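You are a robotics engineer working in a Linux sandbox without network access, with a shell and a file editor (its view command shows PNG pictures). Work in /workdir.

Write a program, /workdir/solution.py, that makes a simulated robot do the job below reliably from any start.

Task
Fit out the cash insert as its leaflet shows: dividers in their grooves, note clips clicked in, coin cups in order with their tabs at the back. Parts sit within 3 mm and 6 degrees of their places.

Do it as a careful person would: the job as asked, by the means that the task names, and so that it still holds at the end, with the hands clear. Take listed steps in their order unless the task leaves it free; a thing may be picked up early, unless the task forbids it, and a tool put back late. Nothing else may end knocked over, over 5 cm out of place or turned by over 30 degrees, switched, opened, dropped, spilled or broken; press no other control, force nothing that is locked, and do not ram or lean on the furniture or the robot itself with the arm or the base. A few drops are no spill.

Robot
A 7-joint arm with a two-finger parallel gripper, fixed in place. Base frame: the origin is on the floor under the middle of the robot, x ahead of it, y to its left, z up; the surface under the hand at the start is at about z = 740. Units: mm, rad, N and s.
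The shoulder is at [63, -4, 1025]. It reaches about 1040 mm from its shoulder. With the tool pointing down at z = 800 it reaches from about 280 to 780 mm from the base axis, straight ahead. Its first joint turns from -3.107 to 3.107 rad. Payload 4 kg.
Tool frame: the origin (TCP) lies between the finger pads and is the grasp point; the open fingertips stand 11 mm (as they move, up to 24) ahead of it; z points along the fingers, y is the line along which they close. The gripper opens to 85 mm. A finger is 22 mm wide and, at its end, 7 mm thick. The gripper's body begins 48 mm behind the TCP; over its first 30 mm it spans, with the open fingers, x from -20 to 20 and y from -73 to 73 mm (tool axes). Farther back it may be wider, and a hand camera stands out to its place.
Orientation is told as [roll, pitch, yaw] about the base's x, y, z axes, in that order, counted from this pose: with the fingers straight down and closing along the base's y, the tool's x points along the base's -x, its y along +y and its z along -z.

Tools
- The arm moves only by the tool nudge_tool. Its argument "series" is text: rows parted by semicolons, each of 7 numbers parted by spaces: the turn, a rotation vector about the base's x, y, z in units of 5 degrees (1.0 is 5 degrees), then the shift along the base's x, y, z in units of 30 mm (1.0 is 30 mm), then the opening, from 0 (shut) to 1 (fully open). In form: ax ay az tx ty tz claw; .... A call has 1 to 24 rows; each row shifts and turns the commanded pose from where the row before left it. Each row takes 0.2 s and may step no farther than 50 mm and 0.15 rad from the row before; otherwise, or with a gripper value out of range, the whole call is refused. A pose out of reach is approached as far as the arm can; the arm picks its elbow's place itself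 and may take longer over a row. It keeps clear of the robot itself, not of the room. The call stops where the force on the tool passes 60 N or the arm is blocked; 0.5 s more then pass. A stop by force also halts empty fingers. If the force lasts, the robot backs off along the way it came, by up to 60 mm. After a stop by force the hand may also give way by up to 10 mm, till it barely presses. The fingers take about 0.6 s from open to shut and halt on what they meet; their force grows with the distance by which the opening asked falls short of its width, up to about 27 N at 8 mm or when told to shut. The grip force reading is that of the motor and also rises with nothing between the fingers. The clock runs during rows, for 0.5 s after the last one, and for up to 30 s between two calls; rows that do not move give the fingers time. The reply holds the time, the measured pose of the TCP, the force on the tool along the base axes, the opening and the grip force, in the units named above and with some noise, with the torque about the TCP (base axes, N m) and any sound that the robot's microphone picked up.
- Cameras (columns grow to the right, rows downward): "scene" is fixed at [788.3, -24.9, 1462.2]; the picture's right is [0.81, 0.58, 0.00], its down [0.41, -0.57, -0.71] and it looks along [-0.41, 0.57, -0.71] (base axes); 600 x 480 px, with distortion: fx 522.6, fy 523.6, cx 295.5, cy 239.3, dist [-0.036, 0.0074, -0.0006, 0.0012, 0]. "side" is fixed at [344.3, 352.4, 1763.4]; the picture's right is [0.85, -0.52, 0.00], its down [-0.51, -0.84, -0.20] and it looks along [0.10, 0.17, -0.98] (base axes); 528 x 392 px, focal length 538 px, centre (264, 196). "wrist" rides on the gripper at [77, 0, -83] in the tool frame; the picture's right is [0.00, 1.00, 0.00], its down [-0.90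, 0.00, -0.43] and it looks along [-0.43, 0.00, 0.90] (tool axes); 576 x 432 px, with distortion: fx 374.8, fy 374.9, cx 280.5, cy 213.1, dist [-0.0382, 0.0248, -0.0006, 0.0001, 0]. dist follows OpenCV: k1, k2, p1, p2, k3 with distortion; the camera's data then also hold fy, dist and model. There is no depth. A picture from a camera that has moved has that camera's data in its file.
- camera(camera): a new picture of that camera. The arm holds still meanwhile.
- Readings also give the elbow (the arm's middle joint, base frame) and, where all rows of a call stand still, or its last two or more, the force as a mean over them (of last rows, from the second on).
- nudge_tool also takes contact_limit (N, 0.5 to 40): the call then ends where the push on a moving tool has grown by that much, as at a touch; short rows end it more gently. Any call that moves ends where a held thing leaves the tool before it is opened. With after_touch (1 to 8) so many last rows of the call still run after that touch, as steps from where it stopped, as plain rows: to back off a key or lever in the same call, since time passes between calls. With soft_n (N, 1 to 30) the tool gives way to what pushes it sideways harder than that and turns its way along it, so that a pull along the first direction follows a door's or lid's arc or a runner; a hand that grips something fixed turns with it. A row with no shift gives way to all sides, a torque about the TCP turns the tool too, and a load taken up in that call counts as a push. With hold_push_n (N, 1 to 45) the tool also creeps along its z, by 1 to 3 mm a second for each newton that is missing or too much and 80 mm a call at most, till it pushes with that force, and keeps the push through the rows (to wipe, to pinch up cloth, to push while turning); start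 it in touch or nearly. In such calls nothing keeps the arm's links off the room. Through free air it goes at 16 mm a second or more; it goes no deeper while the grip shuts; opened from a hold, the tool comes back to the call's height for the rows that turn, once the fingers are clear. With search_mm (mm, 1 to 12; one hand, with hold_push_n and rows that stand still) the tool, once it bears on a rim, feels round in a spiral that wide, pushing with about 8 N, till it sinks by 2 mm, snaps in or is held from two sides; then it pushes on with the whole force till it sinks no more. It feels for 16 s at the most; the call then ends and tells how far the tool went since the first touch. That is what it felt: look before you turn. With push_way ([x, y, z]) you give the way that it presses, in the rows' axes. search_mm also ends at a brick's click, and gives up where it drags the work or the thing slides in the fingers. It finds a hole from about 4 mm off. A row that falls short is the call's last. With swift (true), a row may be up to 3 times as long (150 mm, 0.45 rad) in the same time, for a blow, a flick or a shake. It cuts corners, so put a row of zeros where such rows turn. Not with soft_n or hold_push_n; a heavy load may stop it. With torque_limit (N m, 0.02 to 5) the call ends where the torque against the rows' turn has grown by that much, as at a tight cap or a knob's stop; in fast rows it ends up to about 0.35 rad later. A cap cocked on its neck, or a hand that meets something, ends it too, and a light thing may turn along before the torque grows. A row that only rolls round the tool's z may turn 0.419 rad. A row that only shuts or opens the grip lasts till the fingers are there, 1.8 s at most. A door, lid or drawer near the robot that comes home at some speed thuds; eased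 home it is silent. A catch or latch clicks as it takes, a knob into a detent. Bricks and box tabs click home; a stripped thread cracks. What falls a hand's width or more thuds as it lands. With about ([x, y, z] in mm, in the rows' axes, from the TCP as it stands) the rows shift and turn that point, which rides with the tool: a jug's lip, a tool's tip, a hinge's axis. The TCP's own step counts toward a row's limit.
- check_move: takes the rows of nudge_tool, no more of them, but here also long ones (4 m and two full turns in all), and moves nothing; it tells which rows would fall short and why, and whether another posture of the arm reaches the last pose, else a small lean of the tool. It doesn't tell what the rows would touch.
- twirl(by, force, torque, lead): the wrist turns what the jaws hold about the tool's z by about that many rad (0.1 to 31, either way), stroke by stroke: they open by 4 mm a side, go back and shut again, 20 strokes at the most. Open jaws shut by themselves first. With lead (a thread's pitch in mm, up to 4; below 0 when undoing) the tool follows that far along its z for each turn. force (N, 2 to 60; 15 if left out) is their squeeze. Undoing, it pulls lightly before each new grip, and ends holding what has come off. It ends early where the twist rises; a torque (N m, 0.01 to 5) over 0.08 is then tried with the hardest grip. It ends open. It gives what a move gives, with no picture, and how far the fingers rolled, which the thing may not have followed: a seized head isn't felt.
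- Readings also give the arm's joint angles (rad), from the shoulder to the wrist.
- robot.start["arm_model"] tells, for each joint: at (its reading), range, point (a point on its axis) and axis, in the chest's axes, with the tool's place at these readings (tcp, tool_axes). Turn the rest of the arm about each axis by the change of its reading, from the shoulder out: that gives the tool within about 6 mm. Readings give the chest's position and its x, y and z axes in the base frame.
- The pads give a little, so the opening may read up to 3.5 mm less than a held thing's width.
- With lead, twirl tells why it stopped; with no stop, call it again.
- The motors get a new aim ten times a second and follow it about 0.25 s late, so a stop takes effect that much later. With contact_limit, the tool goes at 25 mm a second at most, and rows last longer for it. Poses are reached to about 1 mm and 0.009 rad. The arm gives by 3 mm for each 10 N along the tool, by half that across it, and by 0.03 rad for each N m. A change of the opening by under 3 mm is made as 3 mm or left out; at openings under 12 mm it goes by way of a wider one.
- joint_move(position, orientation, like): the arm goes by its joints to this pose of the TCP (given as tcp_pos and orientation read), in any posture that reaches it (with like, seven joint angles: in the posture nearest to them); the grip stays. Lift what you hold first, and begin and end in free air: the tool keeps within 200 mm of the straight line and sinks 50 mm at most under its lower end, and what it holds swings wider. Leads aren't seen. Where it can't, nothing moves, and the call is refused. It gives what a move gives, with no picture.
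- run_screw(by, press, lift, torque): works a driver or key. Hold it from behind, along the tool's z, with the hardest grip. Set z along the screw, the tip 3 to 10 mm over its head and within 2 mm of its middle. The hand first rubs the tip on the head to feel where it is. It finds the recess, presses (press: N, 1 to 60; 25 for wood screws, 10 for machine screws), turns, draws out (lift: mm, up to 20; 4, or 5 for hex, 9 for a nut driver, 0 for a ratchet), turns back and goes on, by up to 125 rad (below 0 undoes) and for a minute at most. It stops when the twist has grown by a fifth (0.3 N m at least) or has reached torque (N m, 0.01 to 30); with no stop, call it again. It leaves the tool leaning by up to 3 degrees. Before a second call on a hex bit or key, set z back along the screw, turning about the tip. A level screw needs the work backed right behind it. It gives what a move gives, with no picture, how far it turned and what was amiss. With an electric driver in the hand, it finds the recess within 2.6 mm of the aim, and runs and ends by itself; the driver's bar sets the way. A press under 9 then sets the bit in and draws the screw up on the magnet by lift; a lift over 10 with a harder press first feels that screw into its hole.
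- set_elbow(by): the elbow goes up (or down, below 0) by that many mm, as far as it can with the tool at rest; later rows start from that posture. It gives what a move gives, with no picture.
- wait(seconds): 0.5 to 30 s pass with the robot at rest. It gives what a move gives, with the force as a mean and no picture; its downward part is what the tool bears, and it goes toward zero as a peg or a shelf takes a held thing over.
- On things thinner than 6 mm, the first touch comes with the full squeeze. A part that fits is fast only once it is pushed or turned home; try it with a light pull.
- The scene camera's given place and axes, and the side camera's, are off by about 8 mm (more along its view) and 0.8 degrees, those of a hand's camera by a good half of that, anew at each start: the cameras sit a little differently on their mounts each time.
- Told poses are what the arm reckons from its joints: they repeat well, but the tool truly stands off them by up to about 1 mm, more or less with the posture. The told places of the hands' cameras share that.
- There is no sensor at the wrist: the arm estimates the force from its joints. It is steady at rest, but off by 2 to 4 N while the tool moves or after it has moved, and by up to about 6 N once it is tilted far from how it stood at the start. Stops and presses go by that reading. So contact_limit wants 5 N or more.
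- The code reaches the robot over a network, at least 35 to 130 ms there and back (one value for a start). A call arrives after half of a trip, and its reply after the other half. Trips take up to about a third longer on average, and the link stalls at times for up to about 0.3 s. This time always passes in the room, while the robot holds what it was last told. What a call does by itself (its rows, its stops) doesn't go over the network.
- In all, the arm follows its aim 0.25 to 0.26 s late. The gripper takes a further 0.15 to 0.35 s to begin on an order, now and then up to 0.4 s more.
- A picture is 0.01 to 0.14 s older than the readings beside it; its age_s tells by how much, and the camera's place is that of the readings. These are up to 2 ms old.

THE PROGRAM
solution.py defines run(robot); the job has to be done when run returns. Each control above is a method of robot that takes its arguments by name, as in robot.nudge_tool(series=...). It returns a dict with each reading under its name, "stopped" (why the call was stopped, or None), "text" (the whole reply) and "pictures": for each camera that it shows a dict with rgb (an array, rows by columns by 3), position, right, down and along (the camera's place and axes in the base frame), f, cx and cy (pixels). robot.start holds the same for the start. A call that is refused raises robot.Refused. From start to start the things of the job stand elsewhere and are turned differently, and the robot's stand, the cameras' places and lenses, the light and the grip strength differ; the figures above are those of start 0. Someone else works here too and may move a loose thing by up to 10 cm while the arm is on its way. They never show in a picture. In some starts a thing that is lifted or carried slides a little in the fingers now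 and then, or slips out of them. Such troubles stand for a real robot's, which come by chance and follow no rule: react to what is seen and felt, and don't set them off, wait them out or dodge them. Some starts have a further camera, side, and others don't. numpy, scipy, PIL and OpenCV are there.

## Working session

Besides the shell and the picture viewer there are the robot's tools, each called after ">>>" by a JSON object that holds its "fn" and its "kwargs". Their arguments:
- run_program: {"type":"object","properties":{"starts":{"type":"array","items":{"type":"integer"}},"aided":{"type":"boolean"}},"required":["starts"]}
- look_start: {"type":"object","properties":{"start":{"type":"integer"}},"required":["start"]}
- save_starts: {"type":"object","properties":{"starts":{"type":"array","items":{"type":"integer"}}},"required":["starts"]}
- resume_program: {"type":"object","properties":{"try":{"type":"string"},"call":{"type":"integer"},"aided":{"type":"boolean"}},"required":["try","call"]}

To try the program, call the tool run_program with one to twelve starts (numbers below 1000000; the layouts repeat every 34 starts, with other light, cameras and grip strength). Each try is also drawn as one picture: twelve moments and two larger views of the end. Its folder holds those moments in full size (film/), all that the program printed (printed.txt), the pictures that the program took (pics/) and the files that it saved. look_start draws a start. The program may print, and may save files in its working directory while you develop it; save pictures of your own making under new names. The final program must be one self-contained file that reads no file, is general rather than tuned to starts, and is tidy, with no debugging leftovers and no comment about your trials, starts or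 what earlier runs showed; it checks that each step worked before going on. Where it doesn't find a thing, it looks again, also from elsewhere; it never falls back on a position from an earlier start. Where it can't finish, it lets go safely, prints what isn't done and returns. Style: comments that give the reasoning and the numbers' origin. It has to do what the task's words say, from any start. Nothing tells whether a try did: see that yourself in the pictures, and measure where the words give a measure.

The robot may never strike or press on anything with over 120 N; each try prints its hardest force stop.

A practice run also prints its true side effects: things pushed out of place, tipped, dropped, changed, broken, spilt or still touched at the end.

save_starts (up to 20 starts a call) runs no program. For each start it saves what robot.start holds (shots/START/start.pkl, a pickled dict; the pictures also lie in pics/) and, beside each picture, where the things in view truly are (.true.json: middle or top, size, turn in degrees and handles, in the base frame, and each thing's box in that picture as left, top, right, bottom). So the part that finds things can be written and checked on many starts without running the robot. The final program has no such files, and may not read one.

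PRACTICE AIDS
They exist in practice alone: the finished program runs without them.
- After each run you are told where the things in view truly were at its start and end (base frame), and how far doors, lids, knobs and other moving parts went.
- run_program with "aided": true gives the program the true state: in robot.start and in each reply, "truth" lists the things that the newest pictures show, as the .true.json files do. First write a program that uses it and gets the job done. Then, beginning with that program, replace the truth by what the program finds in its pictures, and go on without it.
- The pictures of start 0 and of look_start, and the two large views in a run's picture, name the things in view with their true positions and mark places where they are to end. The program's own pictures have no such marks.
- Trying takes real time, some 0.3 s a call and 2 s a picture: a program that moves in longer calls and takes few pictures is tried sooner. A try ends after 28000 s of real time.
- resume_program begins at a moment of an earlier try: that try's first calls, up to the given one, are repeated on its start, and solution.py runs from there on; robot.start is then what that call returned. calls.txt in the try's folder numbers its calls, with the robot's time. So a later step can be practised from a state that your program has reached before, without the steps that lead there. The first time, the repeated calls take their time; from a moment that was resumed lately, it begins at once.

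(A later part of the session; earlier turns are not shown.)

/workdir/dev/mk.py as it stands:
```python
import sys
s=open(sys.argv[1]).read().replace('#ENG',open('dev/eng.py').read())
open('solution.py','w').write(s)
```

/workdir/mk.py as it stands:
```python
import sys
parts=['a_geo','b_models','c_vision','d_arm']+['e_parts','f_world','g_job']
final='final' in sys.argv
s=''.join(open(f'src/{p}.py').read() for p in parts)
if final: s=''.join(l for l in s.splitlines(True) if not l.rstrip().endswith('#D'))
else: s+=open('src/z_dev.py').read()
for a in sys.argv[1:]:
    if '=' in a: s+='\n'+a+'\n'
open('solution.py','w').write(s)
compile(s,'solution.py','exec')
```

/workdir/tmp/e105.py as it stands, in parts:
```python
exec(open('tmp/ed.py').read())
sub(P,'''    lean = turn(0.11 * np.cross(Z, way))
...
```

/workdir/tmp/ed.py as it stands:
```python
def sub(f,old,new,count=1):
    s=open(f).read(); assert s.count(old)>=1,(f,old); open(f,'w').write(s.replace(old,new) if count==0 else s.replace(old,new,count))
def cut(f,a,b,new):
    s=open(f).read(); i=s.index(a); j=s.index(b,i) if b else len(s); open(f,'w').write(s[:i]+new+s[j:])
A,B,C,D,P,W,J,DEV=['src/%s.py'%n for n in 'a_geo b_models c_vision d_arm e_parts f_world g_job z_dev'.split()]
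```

>>> {"fn": "run_program", "kwargs": {"starts": [102,109,118,124,131,135], "aided": true}}

```text
start 102: the program ran to its end; ended at 818 s after 497 calls; force stops 0; side effects: none; picture: runs/030_start102/film.png
truly, at the start (base frame, mm): spare cash insert middle [408.0, 531.0, 760.0], turned -46.0 degrees; note divider middle [594.0, 435.0, 769.0], turned -40.0 degrees; note divider middle [630.0, 404.0, 769.0], turned -40.0 degrees; note divider middle [667.0, 373.0, 769.0], turned -40.0 degrees; coin cup middle [148.0, 680.0, 769.0], turned -45.0 degrees; coin cup middle [292.0, 825.0, 769.0], turned -45.0 degrees; coin cup middle [278.0, 698.0, 769.0], turned -45.0 degrees; coin cup middle [205.0, 624.0, 769.0], turned -45.0 degrees; coin cup middle [222.0, 754.0, 769.0], turned -45.0 degrees; note clip middle [491.0, 332.0, 770.0], turned -40.0 degrees; note clip middle [521.0, 306.0, 770.0], turned -40.0 degrees; note clip middle [552.0, 280.0, 770.0], turned -40.0 degrees; note clip middle [582.0, 254.0, 770.0], turned -40.0 degrees; narrow parts tray middle [579.0, 343.0, 759.0], turned -40.0 degrees
truly, at the end (base frame, mm): spare cash insert middle [411.0, 531.0, 760.0], turned -45.0 degrees; note divider middle [387.0, 601.0, 771.0], turned -45.0 degrees; note divider middle [433.0, 554.0, 771.0], turned -46.0 degrees; note divider middle [480.0, 505.0, 771.0], turned -45.0 degrees; coin cup middle [278.0, 550.0, 771.0], turned -46.0 degrees; coin cup middle [314.0, 512.0, 771.0], turned -45.0 degrees; coin cup middle [353.0, 475.0, 771.0], turned -46.0 degrees; coin cup middle [391.0, 436.0, 771.0], turned -45.0 degrees; coin cup middle [348.0, 613.0, 791.0], turned -109.0 degrees; note clip middle [395.0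, 656.0, 774.0], turned -45.0 degrees; note clip middle [489.0, 474.0, 758.0], turned 58.0 degrees; note clip middle [442.0, 609.0, 774.0], turned -45.0 degrees; note clip middle [489.0, 562.0, 774.0], turned -45.0 degrees; narrow parts tray middle [250.0, 726.0, 746.0], turned -45.0 degrees; cash insert leaflet middle [693.0, 708.0, 873.0], turned -40.0 degrees; narrow parts tray middle [578.0, 343.0, 759.0], turned -40.0 degrees
truly, parts that move: minus key slides from 0 (shut) to 3 (open) mm: -0 at the start, -0 to -0 on the way, -0 at the end
Not in place: note clip 4, red coin cup

start 109: the program ran to its end; ended at 637 s after 451 calls; force stops 0; side effects: none; picture: runs/030_start109/film.png
truly, at the start (base frame, mm): spare cash insert middle [272.0, 491.0, 760.0], turned -50.0 degrees; note divider middle [488.0, 377.0, 769.0], turned -40.0 degrees; note divider middle [524.0, 346.0, 769.0], turned -40.0 degrees; note divider middle [561.0, 315.0, 769.0], turned -40.0 degrees; coin cup middle [-19.0, 622.0, 769.0], turned -45.0 degrees; coin cup middle [126.0, 765.0, 769.0], turned -45.0 degrees; coin cup middle [111.0, 638.0, 769.0], turned -45.0 degrees; coin cup middle [37.0, 565.0, 769.0], turned -45.0 degrees; coin cup middle [55.0, 695.0, 769.0], turned -45.0 degrees; note clip middle [385.0, 274.0, 770.0], turned -40.0 degrees; note clip middle [415.0, 248.0, 770.0], turned -40.0 degrees; note clip middle [446.0, 222.0, 770.0], turned -40.0 degrees; note clip middle [476.0, 196.0, 770.0], turned -40.0 degrees; narrow parts tray middle [473.0, 285.0, 759.0], turned -40.0 degrees; cash insert leaflet middle [543.0, 640.0, 873.0], turned -48.0 degrees
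truly, at the end (base frame, mm): spare cash insert middle [272.0, 491.0, 760.0], turned -50.0 degrees; note divider middle [253.0, 563.0, 771.0], turned -50.0 degrees; note divider middle [296.0, 512.0, 771.0], turned -50.0 degrees; note divider middle [339.0, 461.0, 771.0], turned -50.0 degrees; coin cup middle [140.0, 519.0, 771.0], turned -50.0 degrees; coin cup middle [175.0, 480.0, 771.0], turned -50.0 degrees; coin cup middle [210.0, 439.0, 771.0], turned -49.0 degrees; coin cup middle [243.0, 397.0, 771.0], turned -50.0 degrees; coin cup middle [278.0, 358.0, 771.0], turned -50.0 degrees; note clip middle [266.0, 617.0, 774.0], turned -50.0 degrees; note clip middle [309.0, 567.0, 774.0], turned -50.0 degrees; note clip middle [352.0, 516.0, 774.0], turned -50.0 degrees; note clip middle [395.0, 465.0, 774.0], turned -50.0 degrees; narrow parts tray middle [83.0, 666.0, 746.0], turned -45.0 degrees; cash insert leaflet middle [543.0, 640.0, 873.0], turned -48.0 degrees; narrow parts tray middle [479.0, 303.0, 759.0], turned -41.0 degrees
The insert is fitted out.

start 118: the program ran to its end; ended at 648 s after 422 calls; force stops 0; side effects: none; picture: runs/030_start118/film.png
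truly, at the start (base frame, mm): spare cash insert middle [484.0, 402.0, 760.0], turned -144.0 degrees; note divider middle [672.0, 291.0, 769.0], turned -43.0 degrees; note divider middle [707.0, 258.0, 769.0], turned -43.0 degrees; note divider middle [742.0, 225.0, 769.0], turned -43.0 degrees; coin cup middle [190.0, 541.0, 769.0], turned -46.0 degrees; coin cup middle [337.0, 682.0, 769.0], turned -46.0 degrees; coin cup middle [321.0, 555.0, 769.0], turned -46.0 degrees; coin cup middle [246.0, 483.0, 769.0], turned -46.0 degrees; coin cup middle [265.0, 613.0, 769.0], turned -46.0 degrees; note clip middle [564.0, 192.0, 770.0], turned -43.0 degrees; note clip middle [594.0, 165.0, 770.0], turned -43.0 degrees; note clip middle [623.0, 138.0, 770.0], turned -43.0 degrees; note clip middle [652.0, 110.0, 770.0], turned -43.0 degrees; narrow parts tray middle [653.0, 199.0, 759.0], turned -43.0 degrees
truly, at the end (base frame, mm): spare cash insert middle [484.0, 402.0, 760.0], turned -144.0 degrees; note divider middle [557.0, 415.0, 771.0], turned -144.0 degrees; note divider middle [502.0, 377.0, 771.0], turned -144.0 degrees; note divider middle [449.0, 337.0, 771.0], turned -144.0 degrees; coin cup middle [521.0, 530.0, 771.0], turned -144.0 degrees; coin cup middle [479.0, 499.0, 771.0], turned -143.0 degrees; coin cup middle [435.0, 468.0, 771.0], turned -144.0 degrees; coin cup middle [393.0, 438.0, 771.0], turned -144.0 degrees; coin cup middle [349.0, 405.0, 771.0], turned -144.0 degrees; note clip middle [609.0, 398.0, 774.0], turned -144.0 degrees; note clip middle [556.0, 359.0, 774.0], turned -144.0 degrees; note clip middle [502.0, 320.0, 774.0], turned -144.0 degrees; note clip middle [448.0, 281.0, 774.0], turned -144.0 degrees; cash insert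 leaflet middle [718.0, 589.0, 873.0], turned -46.0 degrees; narrow parts tray middle [293.0, 584.0, 746.0], turned -46.0 degrees; narrow parts tray middle [652.0, 200.0, 759.0], turned -43.0 degrees
The insert is fitted out.

start 124: the program ran to its end; ended at 641 s after 420 calls; force stops 0; side effects: none; picture: runs/030_start124/film.png
truly, at the start (base frame, mm): spare cash insert middle [414.0, 353.0, 760.0], turned 53.0 degrees; note divider middle [608.0, 235.0, 769.0], turned -41.0 degrees; note divider middle [644.0, 204.0, 769.0], turned -41.0 degrees; note divider middle [680.0, 172.0, 769.0], turned -41.0 degrees; coin cup middle [91.0, 441.0, 769.0], turned -44.0 degrees; coin cup middle [233.0, 587.0, 769.0], turned -44.0 degrees; coin cup middle [221.0, 460.0, 769.0], turned -44.0 degrees; coin cup middle [148.0, 385.0, 769.0], turned -44.0 degrees; coin cup middle [163.0, 516.0, 769.0], turned -44.0 degrees; note clip middle [504.0, 133.0, 770.0], turned -41.0 degrees; note clip middle [534.0, 107.0, 770.0], turned -41.0 degrees; note clip middle [564.0, 81.0, 770.0], turned -41.0 degrees; note clip middle [594.0, 54.0, 770.0], turned -41.0 degrees; narrow parts tray middle [592.0, 143.0, 759.0], turned -41.0 degrees
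truly, at the end (base frame, mm): spare cash insert middle [414.0, 353.0, 760.0], turned 53.0 degrees; note divider middle [349.0, 320.0, 771.0], turned 53.0 degrees; note divider middle [389.0, 372.0, 771.0], turned 53.0 degrees; note divider middle [430.0, 425.0, 771.0], turned 53.0 degrees; coin cup middle [414.0, 219.0, 771.0], turned 53.0 degrees; coin cup middle [447.0, 261.0, 771.0], turned 53.0 degrees; coin cup middle [478.0, 303.0, 771.0], turned 52.0 degrees; coin cup middle [513.0, 346.0, 771.0], turned 53.0 degrees; coin cup middle [544.0, 388.0, 771.0], turned 53.0 degrees; note clip middle [293.0, 320.0, 774.0], turned 53.0 degrees; note clip middle [333.0, 373.0, 774.0], turned 53.0 degrees; note clip middle [373.0, 426.0, 774.0], turned 53.0 degrees; note clip middle [414.0, 479.0, 774.0], turned 53.0 degrees; cash insert leaflet middle [660.0, 557.0, 873.0], turned -44.0 degrees; narrow parts tray middle [192.0, 488.0, 746.0], turned -44.0 degrees; narrow parts tray middle [592.0, 143.0, 759.0], turned -41.0 degrees
The insert is fitted out.

start 131: the program ran to its end; ended at 510 s after 374 calls; force stops 0; side effects: none; picture: runs/030_start131/film.png
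truly, at the start (base frame, mm): spare cash insert middle [437.0, 446.0, 760.0], turned -49.0 degrees; note divider middle [633.0, 323.0, 769.0], turned -40.0 degrees; note divider middle [670.0, 292.0, 769.0], turned -40.0 degrees; note divider middle [707.0, 262.0, 769.0], turned -40.0 degrees; coin cup middle [148.0, 606.0, 769.0], turned -50.0 degrees; coin cup middle [304.0, 737.0, 769.0], turned -50.0 degrees; coin cup middle [279.0, 612.0, 769.0], turned -50.0 degrees; coin cup middle [200.0, 545.0, 769.0], turned -50.0 degrees; coin cup middle [228.0, 673.0, 769.0], turned -50.0 degrees; note clip middle [531.0, 219.0, 770.0], turned -40.0 degrees; note clip middle [562.0, 193.0, 770.0], turned -40.0 degrees; note clip middle [593.0, 167.0, 770.0], turned -40.0 degrees; note clip middle [624.0, 142.0, 770.0], turned -40.0 degrees; drawer lock key middle [449.0, -275.0, 828.0], turned to 0.0 degrees (shut 0.0, open 90.0); coin middle [537.0, -300.0, 821.0], turned 81.0 degrees; coin middle [556.0, -318.0, 821.0], turned -57.0 degrees
truly, at the end (base frame, mm): spare cash insert middle [436.0, 446.0, 760.0], turned -49.0 degrees; note divider middle [416.0, 517.0, 771.0], turned -49.0 degrees; note divider middle [460.0, 468.0, 771.0], turned -49.0 degrees; note divider middle [504.0, 417.0, 771.0], turned -49.0 degrees; coin cup middle [305.0, 473.0, 771.0], turned -49.0 degrees; coin cup middle [340.0, 434.0, 771.0], turned -49.0 degrees; coin cup middle [375.0, 393.0, 771.0], turned -49.0 degrees; coin cup middle [409.0, 353.0, 771.0], turned -50.0 degrees; coin cup middle [446.0, 312.0, 771.0], turned -49.0 degrees; note clip middle [429.0, 572.0, 774.0], turned -49.0 degrees; note clip middle [473.0, 522.0, 774.0], turned -49.0 degrees; note clip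 middle [516.0, 472.0, 774.0], turned -49.0 degrees; note clip middle [560.0, 422.0, 774.0], turned -49.0 degrees; narrow parts tray middle [253.0, 642.0, 746.0], turned -50.0 degrees; cash insert leaflet middle [642.0, 711.0, 873.0], turned -43.0 degrees; narrow parts tray middle [619.0, 230.0, 759.0], turned -40.0 degrees
truly, parts that move: drawer lock key turns from 0 (shut) to 90 (open) degrees: 0 at the start, 0 to 0 on the way, 0 at the end
The insert is fitted out.

start 135: the program ran to its end; ended at 865 s after 579 calls; force stops 0; side effects: none; picture: runs/030_start135/film.png
truly, at the start (base frame, mm): spare cash insert middle [289.0, 497.0, 760.0], turned -49.0 degrees; note divider middle [501.0, 379.0, 769.0], turned -50.0 degrees; note divider middle [532.0, 342.0, 769.0], turned -50.0 degrees; note divider middle [562.0, 305.0, 769.0], turned -50.0 degrees; coin cup middle [16.0, 635.0, 769.0], turned -43.0 degrees; coin cup middle [155.0, 784.0, 769.0], turned -43.0 degrees; coin cup middle [146.0, 657.0, 769.0], turned -43.0 degrees; coin cup middle [75.0, 580.0, 769.0], turned -43.0 degrees; coin cup middle [87.0, 711.0, 769.0], turned -43.0 degrees; note clip middle [381.0, 295.0, 770.0], turned -50.0 degrees; note clip middle [407.0, 264.0, 770.0], turned -50.0 degrees; note clip middle [432.0, 234.0, 770.0], turned -50.0 degrees; note clip middle [458.0, 203.0, 770.0], turned -50.0 degrees; narrow parts tray middle [116.0, 684.0, 746.0], turned -43.0 degrees
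truly, at the end (base frame, mm): spare cash insert middle [289.0, 497.0, 760.0], turned -49.0 degrees; note divider middle [269.0, 568.0, 771.0], turned -49.0 degrees; note divider middle [312.0, 517.0, 771.0], turned -49.0 degrees; note divider middle [355.0, 467.0, 771.0], turned -49.0 degrees; coin cup middle [157.0, 525.0, 771.0], turned -50.0 degrees; coin cup middle [193.0, 485.0, 771.0], turned -50.0 degrees; coin cup middle [227.0, 444.0, 771.0], turned -49.0 degrees; coin cup middle [262.0, 404.0, 771.0], turned -50.0 degrees; coin cup middle [296.0, 364.0, 771.0], turned -50.0 degrees; note clip middle [282.0, 623.0, 774.0], turned -49.0 degrees; note clip middle [326.0, 572.0, 774.0], turned -49.0 degrees; note clip middle [369.0, 522.0, 774.0], turned -49.0 degrees; note clip middle [412.0, 471.0, 774.0], turned -49.0 degrees; narrow parts tray middle [116.0, 684.0, 746.0], turned -43.0 degrees; cash insert leaflet middle [506.0, 765.0, 873.0], turned -37.0 degrees; narrow parts tray middle [470.0, 291.0, 759.0], turned -50.0 degrees
The insert is fitted out.
```

```bash
cd /workdir; grep -v '^   #' runs/030_start102/log.txt | grep -v 'sight\|  insert' | sed -n '/note clip 4/,$p' | cut -c1-200 | head -120
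```

```text
== note clip 4
  rack 0 []
SURVEY ['gre', 'blu', 'red', 'whi', 'yel']
  rack 0 []
SURVEY ['gre', 'blu', 'red', 'whi', 'yel']
SWEEP
TRACE 0.72 0.27 [512.2 501.4 759. ] [138.4  89.2 106.2] TRUE [0.7 0.4 0.7] tilt 90 z 758.0
  guess 0 ()
TRACE 0.87 0.37 [511.9 501.6 757.3] [163.1  87.5 131.2] TRUE [-1.   0.4  0.9] tilt 90 z 758.0
== white coin cup
  plan 0 home tilts [0.1 0.1]
  approach [147.5 679.4 743.6] [  0. 0.  -44.8] 0.62 [ 0.03 -0.26 -0.03] TRUE [-0.1  0.9  0.4] tilt 0 z 769.0
LETFALL early 37
DROPPED
AGAIN white coin cup
TRACE 1.1 0.38 [151.3 685.3 743.6] [  0. 0.3 -45.2] TRUE [-0.2  1.   0.4] tilt 0 z 769.0
  plan 0 home tilts [0.1 0.1]
  approach [151.2 685.3 743.6] [  0. 0.3 -45.4] 0.64 [-0.1  -0.07 -0.05] TRUE [-0.1  1.1  0.4] tilt 0 z 769.0
  in hand -0.0 0.0 0.88 0.88 TRUE [0.  0.9 0.4] tilt 0 z 836.0
  in hand -0.0 0.0 0.91 0.91 TRUE [0.2 1.  0.2] tilt 0 z 814.0
  in hand -0.0 0.0 0.89 0.89 TRUE [0.6 1.2 0.3] tilt 0 z 771.0
  home? white coin cup 0.73 [-0.5  0.4  0.1] [0.3 0.9 0. ] TRUE [-0.   1.  -0.4] tilt 0 z 771.0
== yellow coin cup
  plan 0 home tilts [0.75 0.75]
  approach [291.3 824.4 743.4] [  0. 0.  -44.8] 0.68 [ 0.84  0.63 -0.01] TRUE [0.  0.9 0.6] tilt 0 z 769.0
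LETFALL carry 0.54
DROPPED
AGAIN yellow coin cup
TRACE 1.05 0.43 [288.7 659.8 761.7] [  1.9  41.  -44.2] TRUE [0.2 1.  0.7] tilt 40 z 781.0
  plan 1 home tilts [0.37 0.35]
  approach [288.7 659.8 761.8] [  1.9  41.  -44.1] 0.53 [-0.03  0.06  0.02] TRUE [0.2 0.9 0.7] tilt 40 z 781.0
  in hand -0.0 0.0 0.88 0.88 TRUE [-0.5  0.3  1.3] tilt 1 z 870.0
  in hand 0.5 0.0 0.89 0.87 TRUE [0.2 0.1 1.3] tilt 1 z 814.0
  in hand -0.0 0.5 0.67 0.67 TRUE [ 0.2 -0.1  1.1] tilt 1 z 771.0
  home? yellow coin cup 0.77 [-1.5 -0.3 -0.1] [ 0.2  0.1 -0. ] TRUE [0.2 0.8 0.2] tilt 0 z 771.0
== green coin cup
  plan 0 home tilts [0.25 0.25]
  approach [274.3 700.1 743.8] [ -0. 0.  -47.6] 0.44 [-0.7  -0.31  0.07] TRUE [0.5 1.9 0.2] tilt 0 z 769.0
LETFALL carry 0.20
DROPPED
AGAIN green coin cup
TRACE 0.9 0.38 [291.1 676.9 748.3] [ -0.2 -11.5 -46.5] TRUE [-0.8  1.1  0.4] tilt 11 z 773.0
  plan 0 home tilts [0.4  0.35]
  approach [290.3 676.8 748.4] [ -0.2 -11.4 -46.4] 0.51 [-0.45 -0.71  0.14] TRUE [-0.4  1.8  0.2] tilt 11 z 773.0
  in hand -0.0 0.0 0.9 0.9 TRUE [0.  1.2 0.4] tilt 0 z 866.0
  in hand -0.0 0.0 0.88 0.88 TRUE [0.2 1.4 0.1] tilt 0 z 812.0
  in hand -0.5 0.0 0.86 0.84 TRUE [-0.1  1.9  0. ] tilt 0 z 771.0
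  home? green coin cup 0.58 [-0.5  0.5  0.3] [ 0.2 -0.3 -0.9] TRUE [-0.   1.8  0.1] tilt 0 z 771.0
== blue coin cup
  plan 0 home tilts [0.1 0.1]
  approach [204.1 623.2 743.7] [  0. 0.  -44.8] 0.5 [-0.22 -0.41  0.07] TRUE [0.1 1.2 0.3] tilt 0 z 769.0
  in hand 0.5 0.0 0.95 0.93 TRUE [-0.3  1.6  0.3] tilt 0 z 835.0
  in hand -0.5 0.0 0.94 0.94 TRUE [ 0.3  1.7 -0.3] tilt 0 z 813.0
  in hand -0.5 -0.5 0.93 0.9 TRUE [ 0.4  1.5 -0.4] tilt 0 z 771.0
  home? blue coin cup 0.65 [0.6 0.9 0.4] [ 0.3 -0.1  0.1] TRUE [0.  1.  0.1] tilt 0 z 771.0
== red coin cup
  plan 0 home tilts [0.4 0.4]
  approach [220.4 753.1 743.7] [ -0. 0.  -44.8] 0.62 [-0.46 -0.61  0.02] TRUE [0.5 1.8 0.3] tilt 0 z 769.0
LETFALL carry 0.48
DROPPED
AGAIN red coin cup
TRACE 0.94 0.5 [325.7 623.  784. ] [ -74.6   16.6 -109.8] TRUE [-0.3 -0.5  0.4] tilt 74 z 791.0
  home? divider 1 0.82 [0.8 1.1 0.8] [ 0.  -0.3  0.1] TRUE [-0.5  0.7 -0.3] tilt 0 z 771.0
  home? divider 2 0.85 [-0.5  1.1  0.8] [-0.2  0.4 -0.2] TRUE [-0.2  0.5 -0.2] tilt 0 z 771.0
  home? divider 3 0.82 [ 0.4 -0.1  0.7] [ 0.2 -0.3 -0. ] TRUE [ 0.5  1.  -0.2] tilt 0 z 771.0
  home? note clip 1 0.52 [-0.2  0.5  1.1] [ 3.5  2.3 -0.5] TRUE [ 0.7 -0.5  1.5] tilt 0 z 774.0
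  home? note clip 2 0.68 [-0.  -0.2  1.4] [ 0.4 -0.   0.2] TRUE [-0.3  1.  -0.8] tilt 0 z 774.0
  home? note clip 3 0.6 [-0.1 -0.3  1.7] [ 0.4 -0.4 -0.2] TRUE [-0.   1.7 -1.1] tilt 0 z 774.0
  home? white coin cup 0.7 [-0.2  0.1  0.3] [ 0.3 -0.4 -0.4] TRUE [ 0.4  1.2 -0. ] tilt 0 z 771.0
  home? yellow coin cup 0.7 [-1.  -0.2  0.3] [ 0.2 -0.5  0.1] TRUE [ 0.4  0.4 -0. ] tilt 0 z 771.0
  home? green coin cup 0.65 [-0.6  1.2  0.3] [ 0.8  0.  -0.9] TRUE [0.3 1.2 0. ] tilt 0 z 771.0
  home? blue coin cup 0.67 [0.8 0.5 0. ] [ 0.  -0.  -0.1] TRUE [0.2 1.3 0.3] tilt 0 z 771.0
== note clip 4
TRACE 0.89 0.37 [512.7 501.  758.2] [152.1  89.4 120. ] TRUE [0.1 0.6 0. ] tilt 90 z 758.0
== red coin cup
TRACE 0.91 0.47 [324.7 621.6 784.2] [ -74.6   14.7 -108.7] TRUE [-1.   0.1  0.7] tilt 74 z 791.0
  home? divider 1 0.82 [0.5 1.  0.5] [0.  0.1 0.1] TRUE [-0.5  0.8  0.1] tilt 0 z 771.0
  home? divider 2 0.85 [-0.5  1.   0.5] [-0.   0.3 -0.2] TRUE [-0.4  0.6  0.1] tilt 0 z 771.0
  home? divider 3 0.83 [ 0.4 -0.2  0.6] [ 0.1 -0.2 -0. ] TRUE [0.3 1.  0.1] tilt 0 z 771.0
  home? note clip 1 0.52 [0.1 0.5 1.3] [ 3.6  1.1 -0.5] TRUE [ 0.1 -0.6  1.4] tilt 0 z 774.0
  home? note clip 2 0.68 [-0.1 -0.2  1.1] [0.2 0.3 0.4] TRUE [-0.4  0.9 -0.5] tilt 0 z 774.0
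  home? note clip 3 0.61 [-0.5 -0.3  1.8] [0.3 0.6 0.3] TRUE [-0.1  1.6 -1.1] tilt 0 z 774.0
  home? white coin cup 0.71 [-0.3 -0.1 -0. ] [ 0.2 -0.5 -0.3] TRUE [0.3 1.3 0.4] tilt 0 z 771.0
  home? yellow coin cup 0.72 [-1.  -0.3  0. ] [ 0.2 -0.4  0.1] TRUE [0.2 0.5 0.3] tilt 0 z 771.0
  home? green coin cup 0.65 [-0.5  1.  -0. ] [ 0.8 -0.  -0.8] TRUE [0.1 1.3 0.4] tilt 0 z 771.0
  home? blue coin cup 0.67 [ 0.7  0.4 -0.2] [ 0.   0.1 -0.2] TRUE [0.  1.3 0.6] tilt 0 z 771.0
cpu 191.417846941
```

View /workdir/runs/030_start102/film.png

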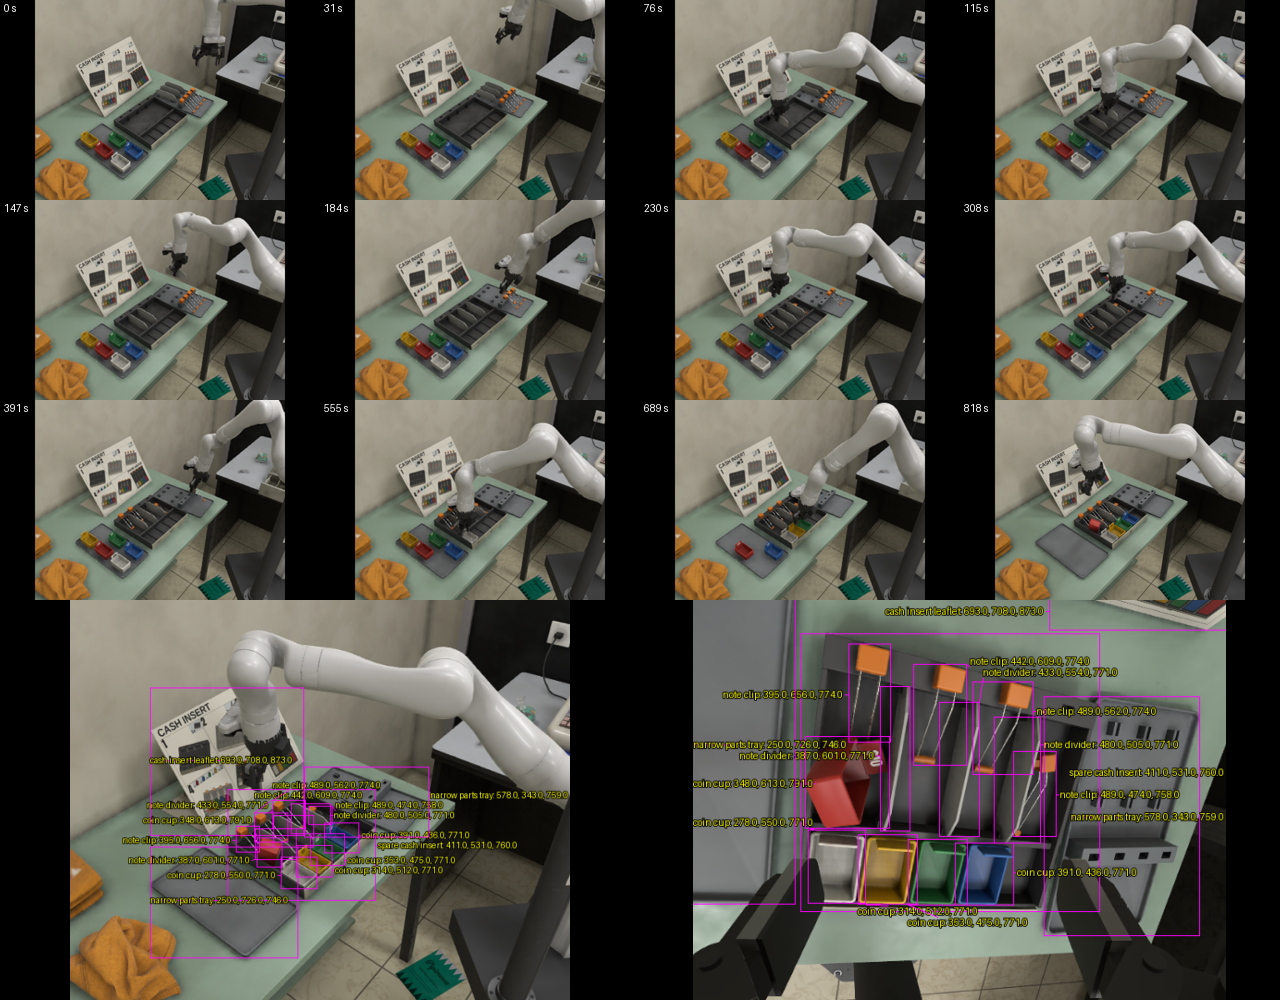

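```bash
cd /workdir; grep -v '^   #' runs/030_start102/log.txt | grep -v 'sight\|  insert' | sed -n '/note clip 2/,/note clip 4/p' | cut -c1-200 | head -80; grep -n -A8 '^DRAG' runs/030_start102/log.txt | cut -c1-220 | head -50
```

```text
== note clip 2
  plan 0 home tilts [0.26 0.2 ]
  approach [543.1 332.6 778.5] [  3.3   0.  -40.4] 0.45 [-0.   -0.01  0.  ] TRUE [ 0.4  1.  -0.7] tilt 3 z 770.0
LETFALL carry 0.59
DROPPED
AGAIN note clip 2
TRACE 0.74 0.32 [517.1 498.3 762.1] [  46.   -87.7 -117.6] TRUE [-2.8  1.8 -4.4] tilt 90 z 758.0
  guess 0.1 TRUE [-98.1  21.8 -77.5] tilt 0 z 774.0
TRACE 0.94 0.48 [509.  506.7 758.1] [161.7  88.  134.9] TRUE [-0.1  0.9 -0. ] tilt 90 z 758.0
  plan 3 [280.6  75.7  16.4] [ 30.4  89.8 -38.2] tilts [0.11 0.1 ]
  approach [509.3 506.6 758.1] [161.6  88.  134.5] 0.54 [-0.01  0.03  0.28] TRUE [-0.1  0.9 -0.2] tilt 90 z 758.0
MISSED
AGAIN note clip 2
TRACE 0.92 0.45 [508.7 506.5 757.7] [168.9  88.3 142. ] TRUE [-0.3  1.2  0.1] tilt 90 z 758.0
DRAG
AGAIN note clip 2
TRACE 0.87 0.39 [509.4 501.8 757.8] [172.2  88.5 152.5] TRUE [-0.2  0.5  1.1] tilt 90 z 758.0
DRAG
AGAIN note clip 2
TRACE 0.97 0.46 [511.7 498.6 758.7] [96.8 89.8 77.7] TRUE [0.6 0.7 0.3] tilt 90 z 758.0
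DRAG
AGAIN note clip 2
  plan 0 home tilts [0.26 0.2 ]
  approach [573.7 306.7 778.5] [  3.2   0.  -40.4] 0.46 [-0.03 -0.46  0.04] TRUE [ 0.   0.6 -0.8] tilt 3 z 770.0
  in hand -0.0 0.0 0.75 0.75 TRUE [ 0.4  1.7 -0.1] tilt 0 z 833.0
  in hand -0.5 0.0 0.8 0.78 TRUE [ 0.6  1.1 -0.8] tilt 0 z 792.0
  search [-0.5, -2.2, -1.4]
  home? note clip 2 0.62 [0.  0.1 0.5] [ 0.2 -0.2 -0.2] TRUE [ 0.   1.3 -0.2] tilt 0 z 774.0
== note clip 3
  plan 0 home tilts [0.26 0.2 ]
  approach [604.4 281.1 778.4] [  3.3   0.  -40.4] 0.45 [ 0.15  0.52 -0.02] TRUE [-0.1  1.2 -0.7] tilt 3 z 770.0
  in hand -0.5 0.0 0.83 0.81 TRUE [ 0.3  1.2 -1. ] tilt 1 z 832.0
  in hand -0.0 0.0 0.86 0.86 TRUE [-0.2  0.9 -0.3] tilt 0 z 791.0
  home? note clip 3 0.61 [-0.3  0.5  1.4] [ 0.4 -0.2 -0.3] TRUE [ 0.3  1.3 -0.8] tilt 0 z 774.0
== note clip 4
  home? note clip 2 0.68 [-0.  -0.2  1.4] [ 0.4 -0.   0.2] TRUE [-0.3  1.  -0.8] tilt 0 z 774.0
  home? note clip 3 0.6 [-0.1 -0.3  1.7] [ 0.4 -0.4 -0.2] TRUE [-0.   1.7 -1.1] tilt 0 z 774.0
  home? white coin cup 0.7 [-0.2  0.1  0.3] [ 0.3 -0.4 -0.4] TRUE [ 0.4  1.2 -0. ] tilt 0 z 771.0
  home? yellow coin cup 0.7 [-1.  -0.2  0.3] [ 0.2 -0.5  0.1] TRUE [ 0.4  0.4 -0. ] tilt 0 z 771.0
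  home? green coin cup 0.65 [-0.6  1.2  0.3] [ 0.8  0.  -0.9] TRUE [0.3 1.2 0. ] tilt 0 z 771.0
  home? blue coin cup 0.67 [0.8 0.5 0. ] [ 0.  -0.  -0.1] TRUE [0.2 1.3 0.3] tilt 0 z 771.0
== note clip 4
  home? note clip 2 0.68 [-0.1 -0.2  1.1] [0.2 0.3 0.4] TRUE [-0.4  0.9 -0.5] tilt 0 z 774.0
  home? note clip 3 0.61 [-0.5 -0.3  1.8] [0.3 0.6 0.3] TRUE [-0.1  1.6 -1.1] tilt 0 z 774.0
  home? white coin cup 0.71 [-0.3 -0.1 -0. ] [ 0.2 -0.5 -0.3] TRUE [0.3 1.3 0.4] tilt 0 z 771.0
  home? yellow coin cup 0.72 [-1.  -0.3  0. ] [ 0.2 -0.4  0.1] TRUE [0.2 0.5 0.3] tilt 0 z 771.0
  home? green coin cup 0.65 [-0.5  1.  -0. ] [ 0.8 -0.  -0.8] TRUE [0.1 1.3 0.4] tilt 0 z 771.0
  home? blue coin cup 0.67 [ 0.7  0.4 -0.2] [ 0.   0.1 -0.2] TRUE [0.  1.3 0.6] tilt 0 z 771.0
cpu 191.417846941
365:DRAG
366-   #173 t284 [522.2, 508.8, 827.6] F [-1.8, 1.9, 1.6] w 0.0 23.4   
367-   #174 t286 [522.5, 508.7, 796.5] F [-1.6, 1.4, 1.4] w 0.0 23.6 {'contact_limit': 10}  
368-   #175 t287 [522.7, 509.3, 794.7] F [-1.4, 1.1, 2.9] w 0.0 18.8 {'contact_limit': 6} stopped in row 5: the force on the tool changed by as much as was asked; the commanded pose now lies on the row's line, as far alo
369-   #176 t290 [548.8, 507.8, 795.4] F [-9.9, -2.6, 9.9] w 0.0 23.1 {'hold_push_n': 8, 'push_way': [0, 0, -1]}  
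370-   #177 t291 [553.4, 508.8, 851.8] F [-1.0, 0.3, 1.5] w 0.0 23.0   
371-AGAIN note clip 2
372-   #178 t293 [543.1, 462.8, 925.2] F [-2.7, 0.7, 3.3] w 85.2 0.1   
373-   #179 pic
--
379:DRAG
380-   #184 t308 [523.3, 504.7, 827.8] F [-0.9, 1.6, 1.4] w 0.0 23.9   
381-   #185 t309 [523.8, 505.6, 797.9] F [-1.9, 1.3, 2.6] w 0.0 23.8 {'contact_limit': 10}  
382-   #186 t311 [523.8, 506.0, 795.0] F [-0.1, 1.0, 1.8] w 0.0 23.0 {'contact_limit': 6} stopped in row 5: the force on the tool changed by as much as was asked; the commanded pose now lies on the row's line, as far alo
383-   #187 t314 [543.2, 519.4, 791.7] F [-10.5, -5.7, 8.0] w 0.0 23.2 {'hold_push_n': 8, 'push_way': [0, 0, -1]}  
384-   #188 t315 [549.4, 520.4, 850.9] F [-1.1, 1.4, 2.6] w 0.0 23.3   
385-AGAIN note clip 2
386-   #189 t317 [547.5, 455.5, 926.2] F [-2.0, 0.1, 2.2] w 85.2 0.1   
387-   #190 pic
--
393:DRAG
394-   #195 t331 [525.8, 502.1, 829.6] F [-1.5, 0.7, 2.1] w 0.0 23.2   
395-   #196 t333 [525.7, 502.2, 798.8] F [-1.4, 2.5, 1.4] w 0.0 23.0 {'contact_limit': 10}  
396-   #197 t334 [525.8, 502.7, 794.8] F [-0.8, 1.4, 2.8] w 0.0 23.2 {'contact_limit': 6} stopped in row 6: the force on the tool changed by as much as was asked; the commanded pose now lies on the row's line, as far alo
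397-   #198 t337 [538.5, 525.4, 791.9] F [-8.1, -5.7, 8.5] w 0.0 23.3 {'hold_push_n': 8, 'push_way': [0, 0, -1]}  
398-   #199 t338 [541.2, 527.4, 848.9] F [-2.2, 0.6, 1.1] w 0.0 22.9   
399-AGAIN note clip 2
400-   #200 t341 [590.3, 249.6, 918.3] F [-1.7, 1.0, 1.2] w 85.2 0.0   
401-   #201 pic
```

```bash
cd /workdir; python3 mk.py final; cp solution.py tmp/final_b.py; python3 tmp/unused.py; awk 'length>100' solution.py; grep -n '#D\|log(\|pickle\|truth\|traceback\|open(' solution.py; wc -l solution.py
```

```text
undefined set()
        """How far along the tool's y the fingers seem to stand: each is the other's mirror image."""
316:        left, right = (np.abs(np.diff(np.log(self.colours(face).mean(2) + 10))) for face in faces)
423:    image = np.log(image + 30)
662:    r, g, b = np.log(cv2.GaussianBlur(image, (0, 0), 0.8) + 10).transpose(2, 0, 1)
664:    terms = [np.log(least / 70 + 1e-3) / 1.2, (0.09 - np.abs(g - (r + b) / 2)) / 0.04,
671:    least = np.log(image.min(2) + 10)
673:    return np.clip(ridge / 0.35, 0, 1) * np.clip((least - np.log(90)) / 0.4, 0, 1)
679:        r, g, b = np.log(image + 10).transpose(2, 0, 1)
688:    r, _, b = np.log(image + 10).transpose(2, 0, 1)
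1618 solution.py
```

```bash
cd /workdir; python3 - <<'E'
exec(open('tmp/ed.py').read())
sub(C,'''"""How far along the tool's y the fingers seem to stand: each is the other's mirror image."""''','''"""How far along the tool's y the fingers seem to stand: each mirrors the other."""''')
E
python3 mk.py final; cp solution.py tmp/final_b.py; awk 'length>100' solution.py
```

```text
(no output)
```

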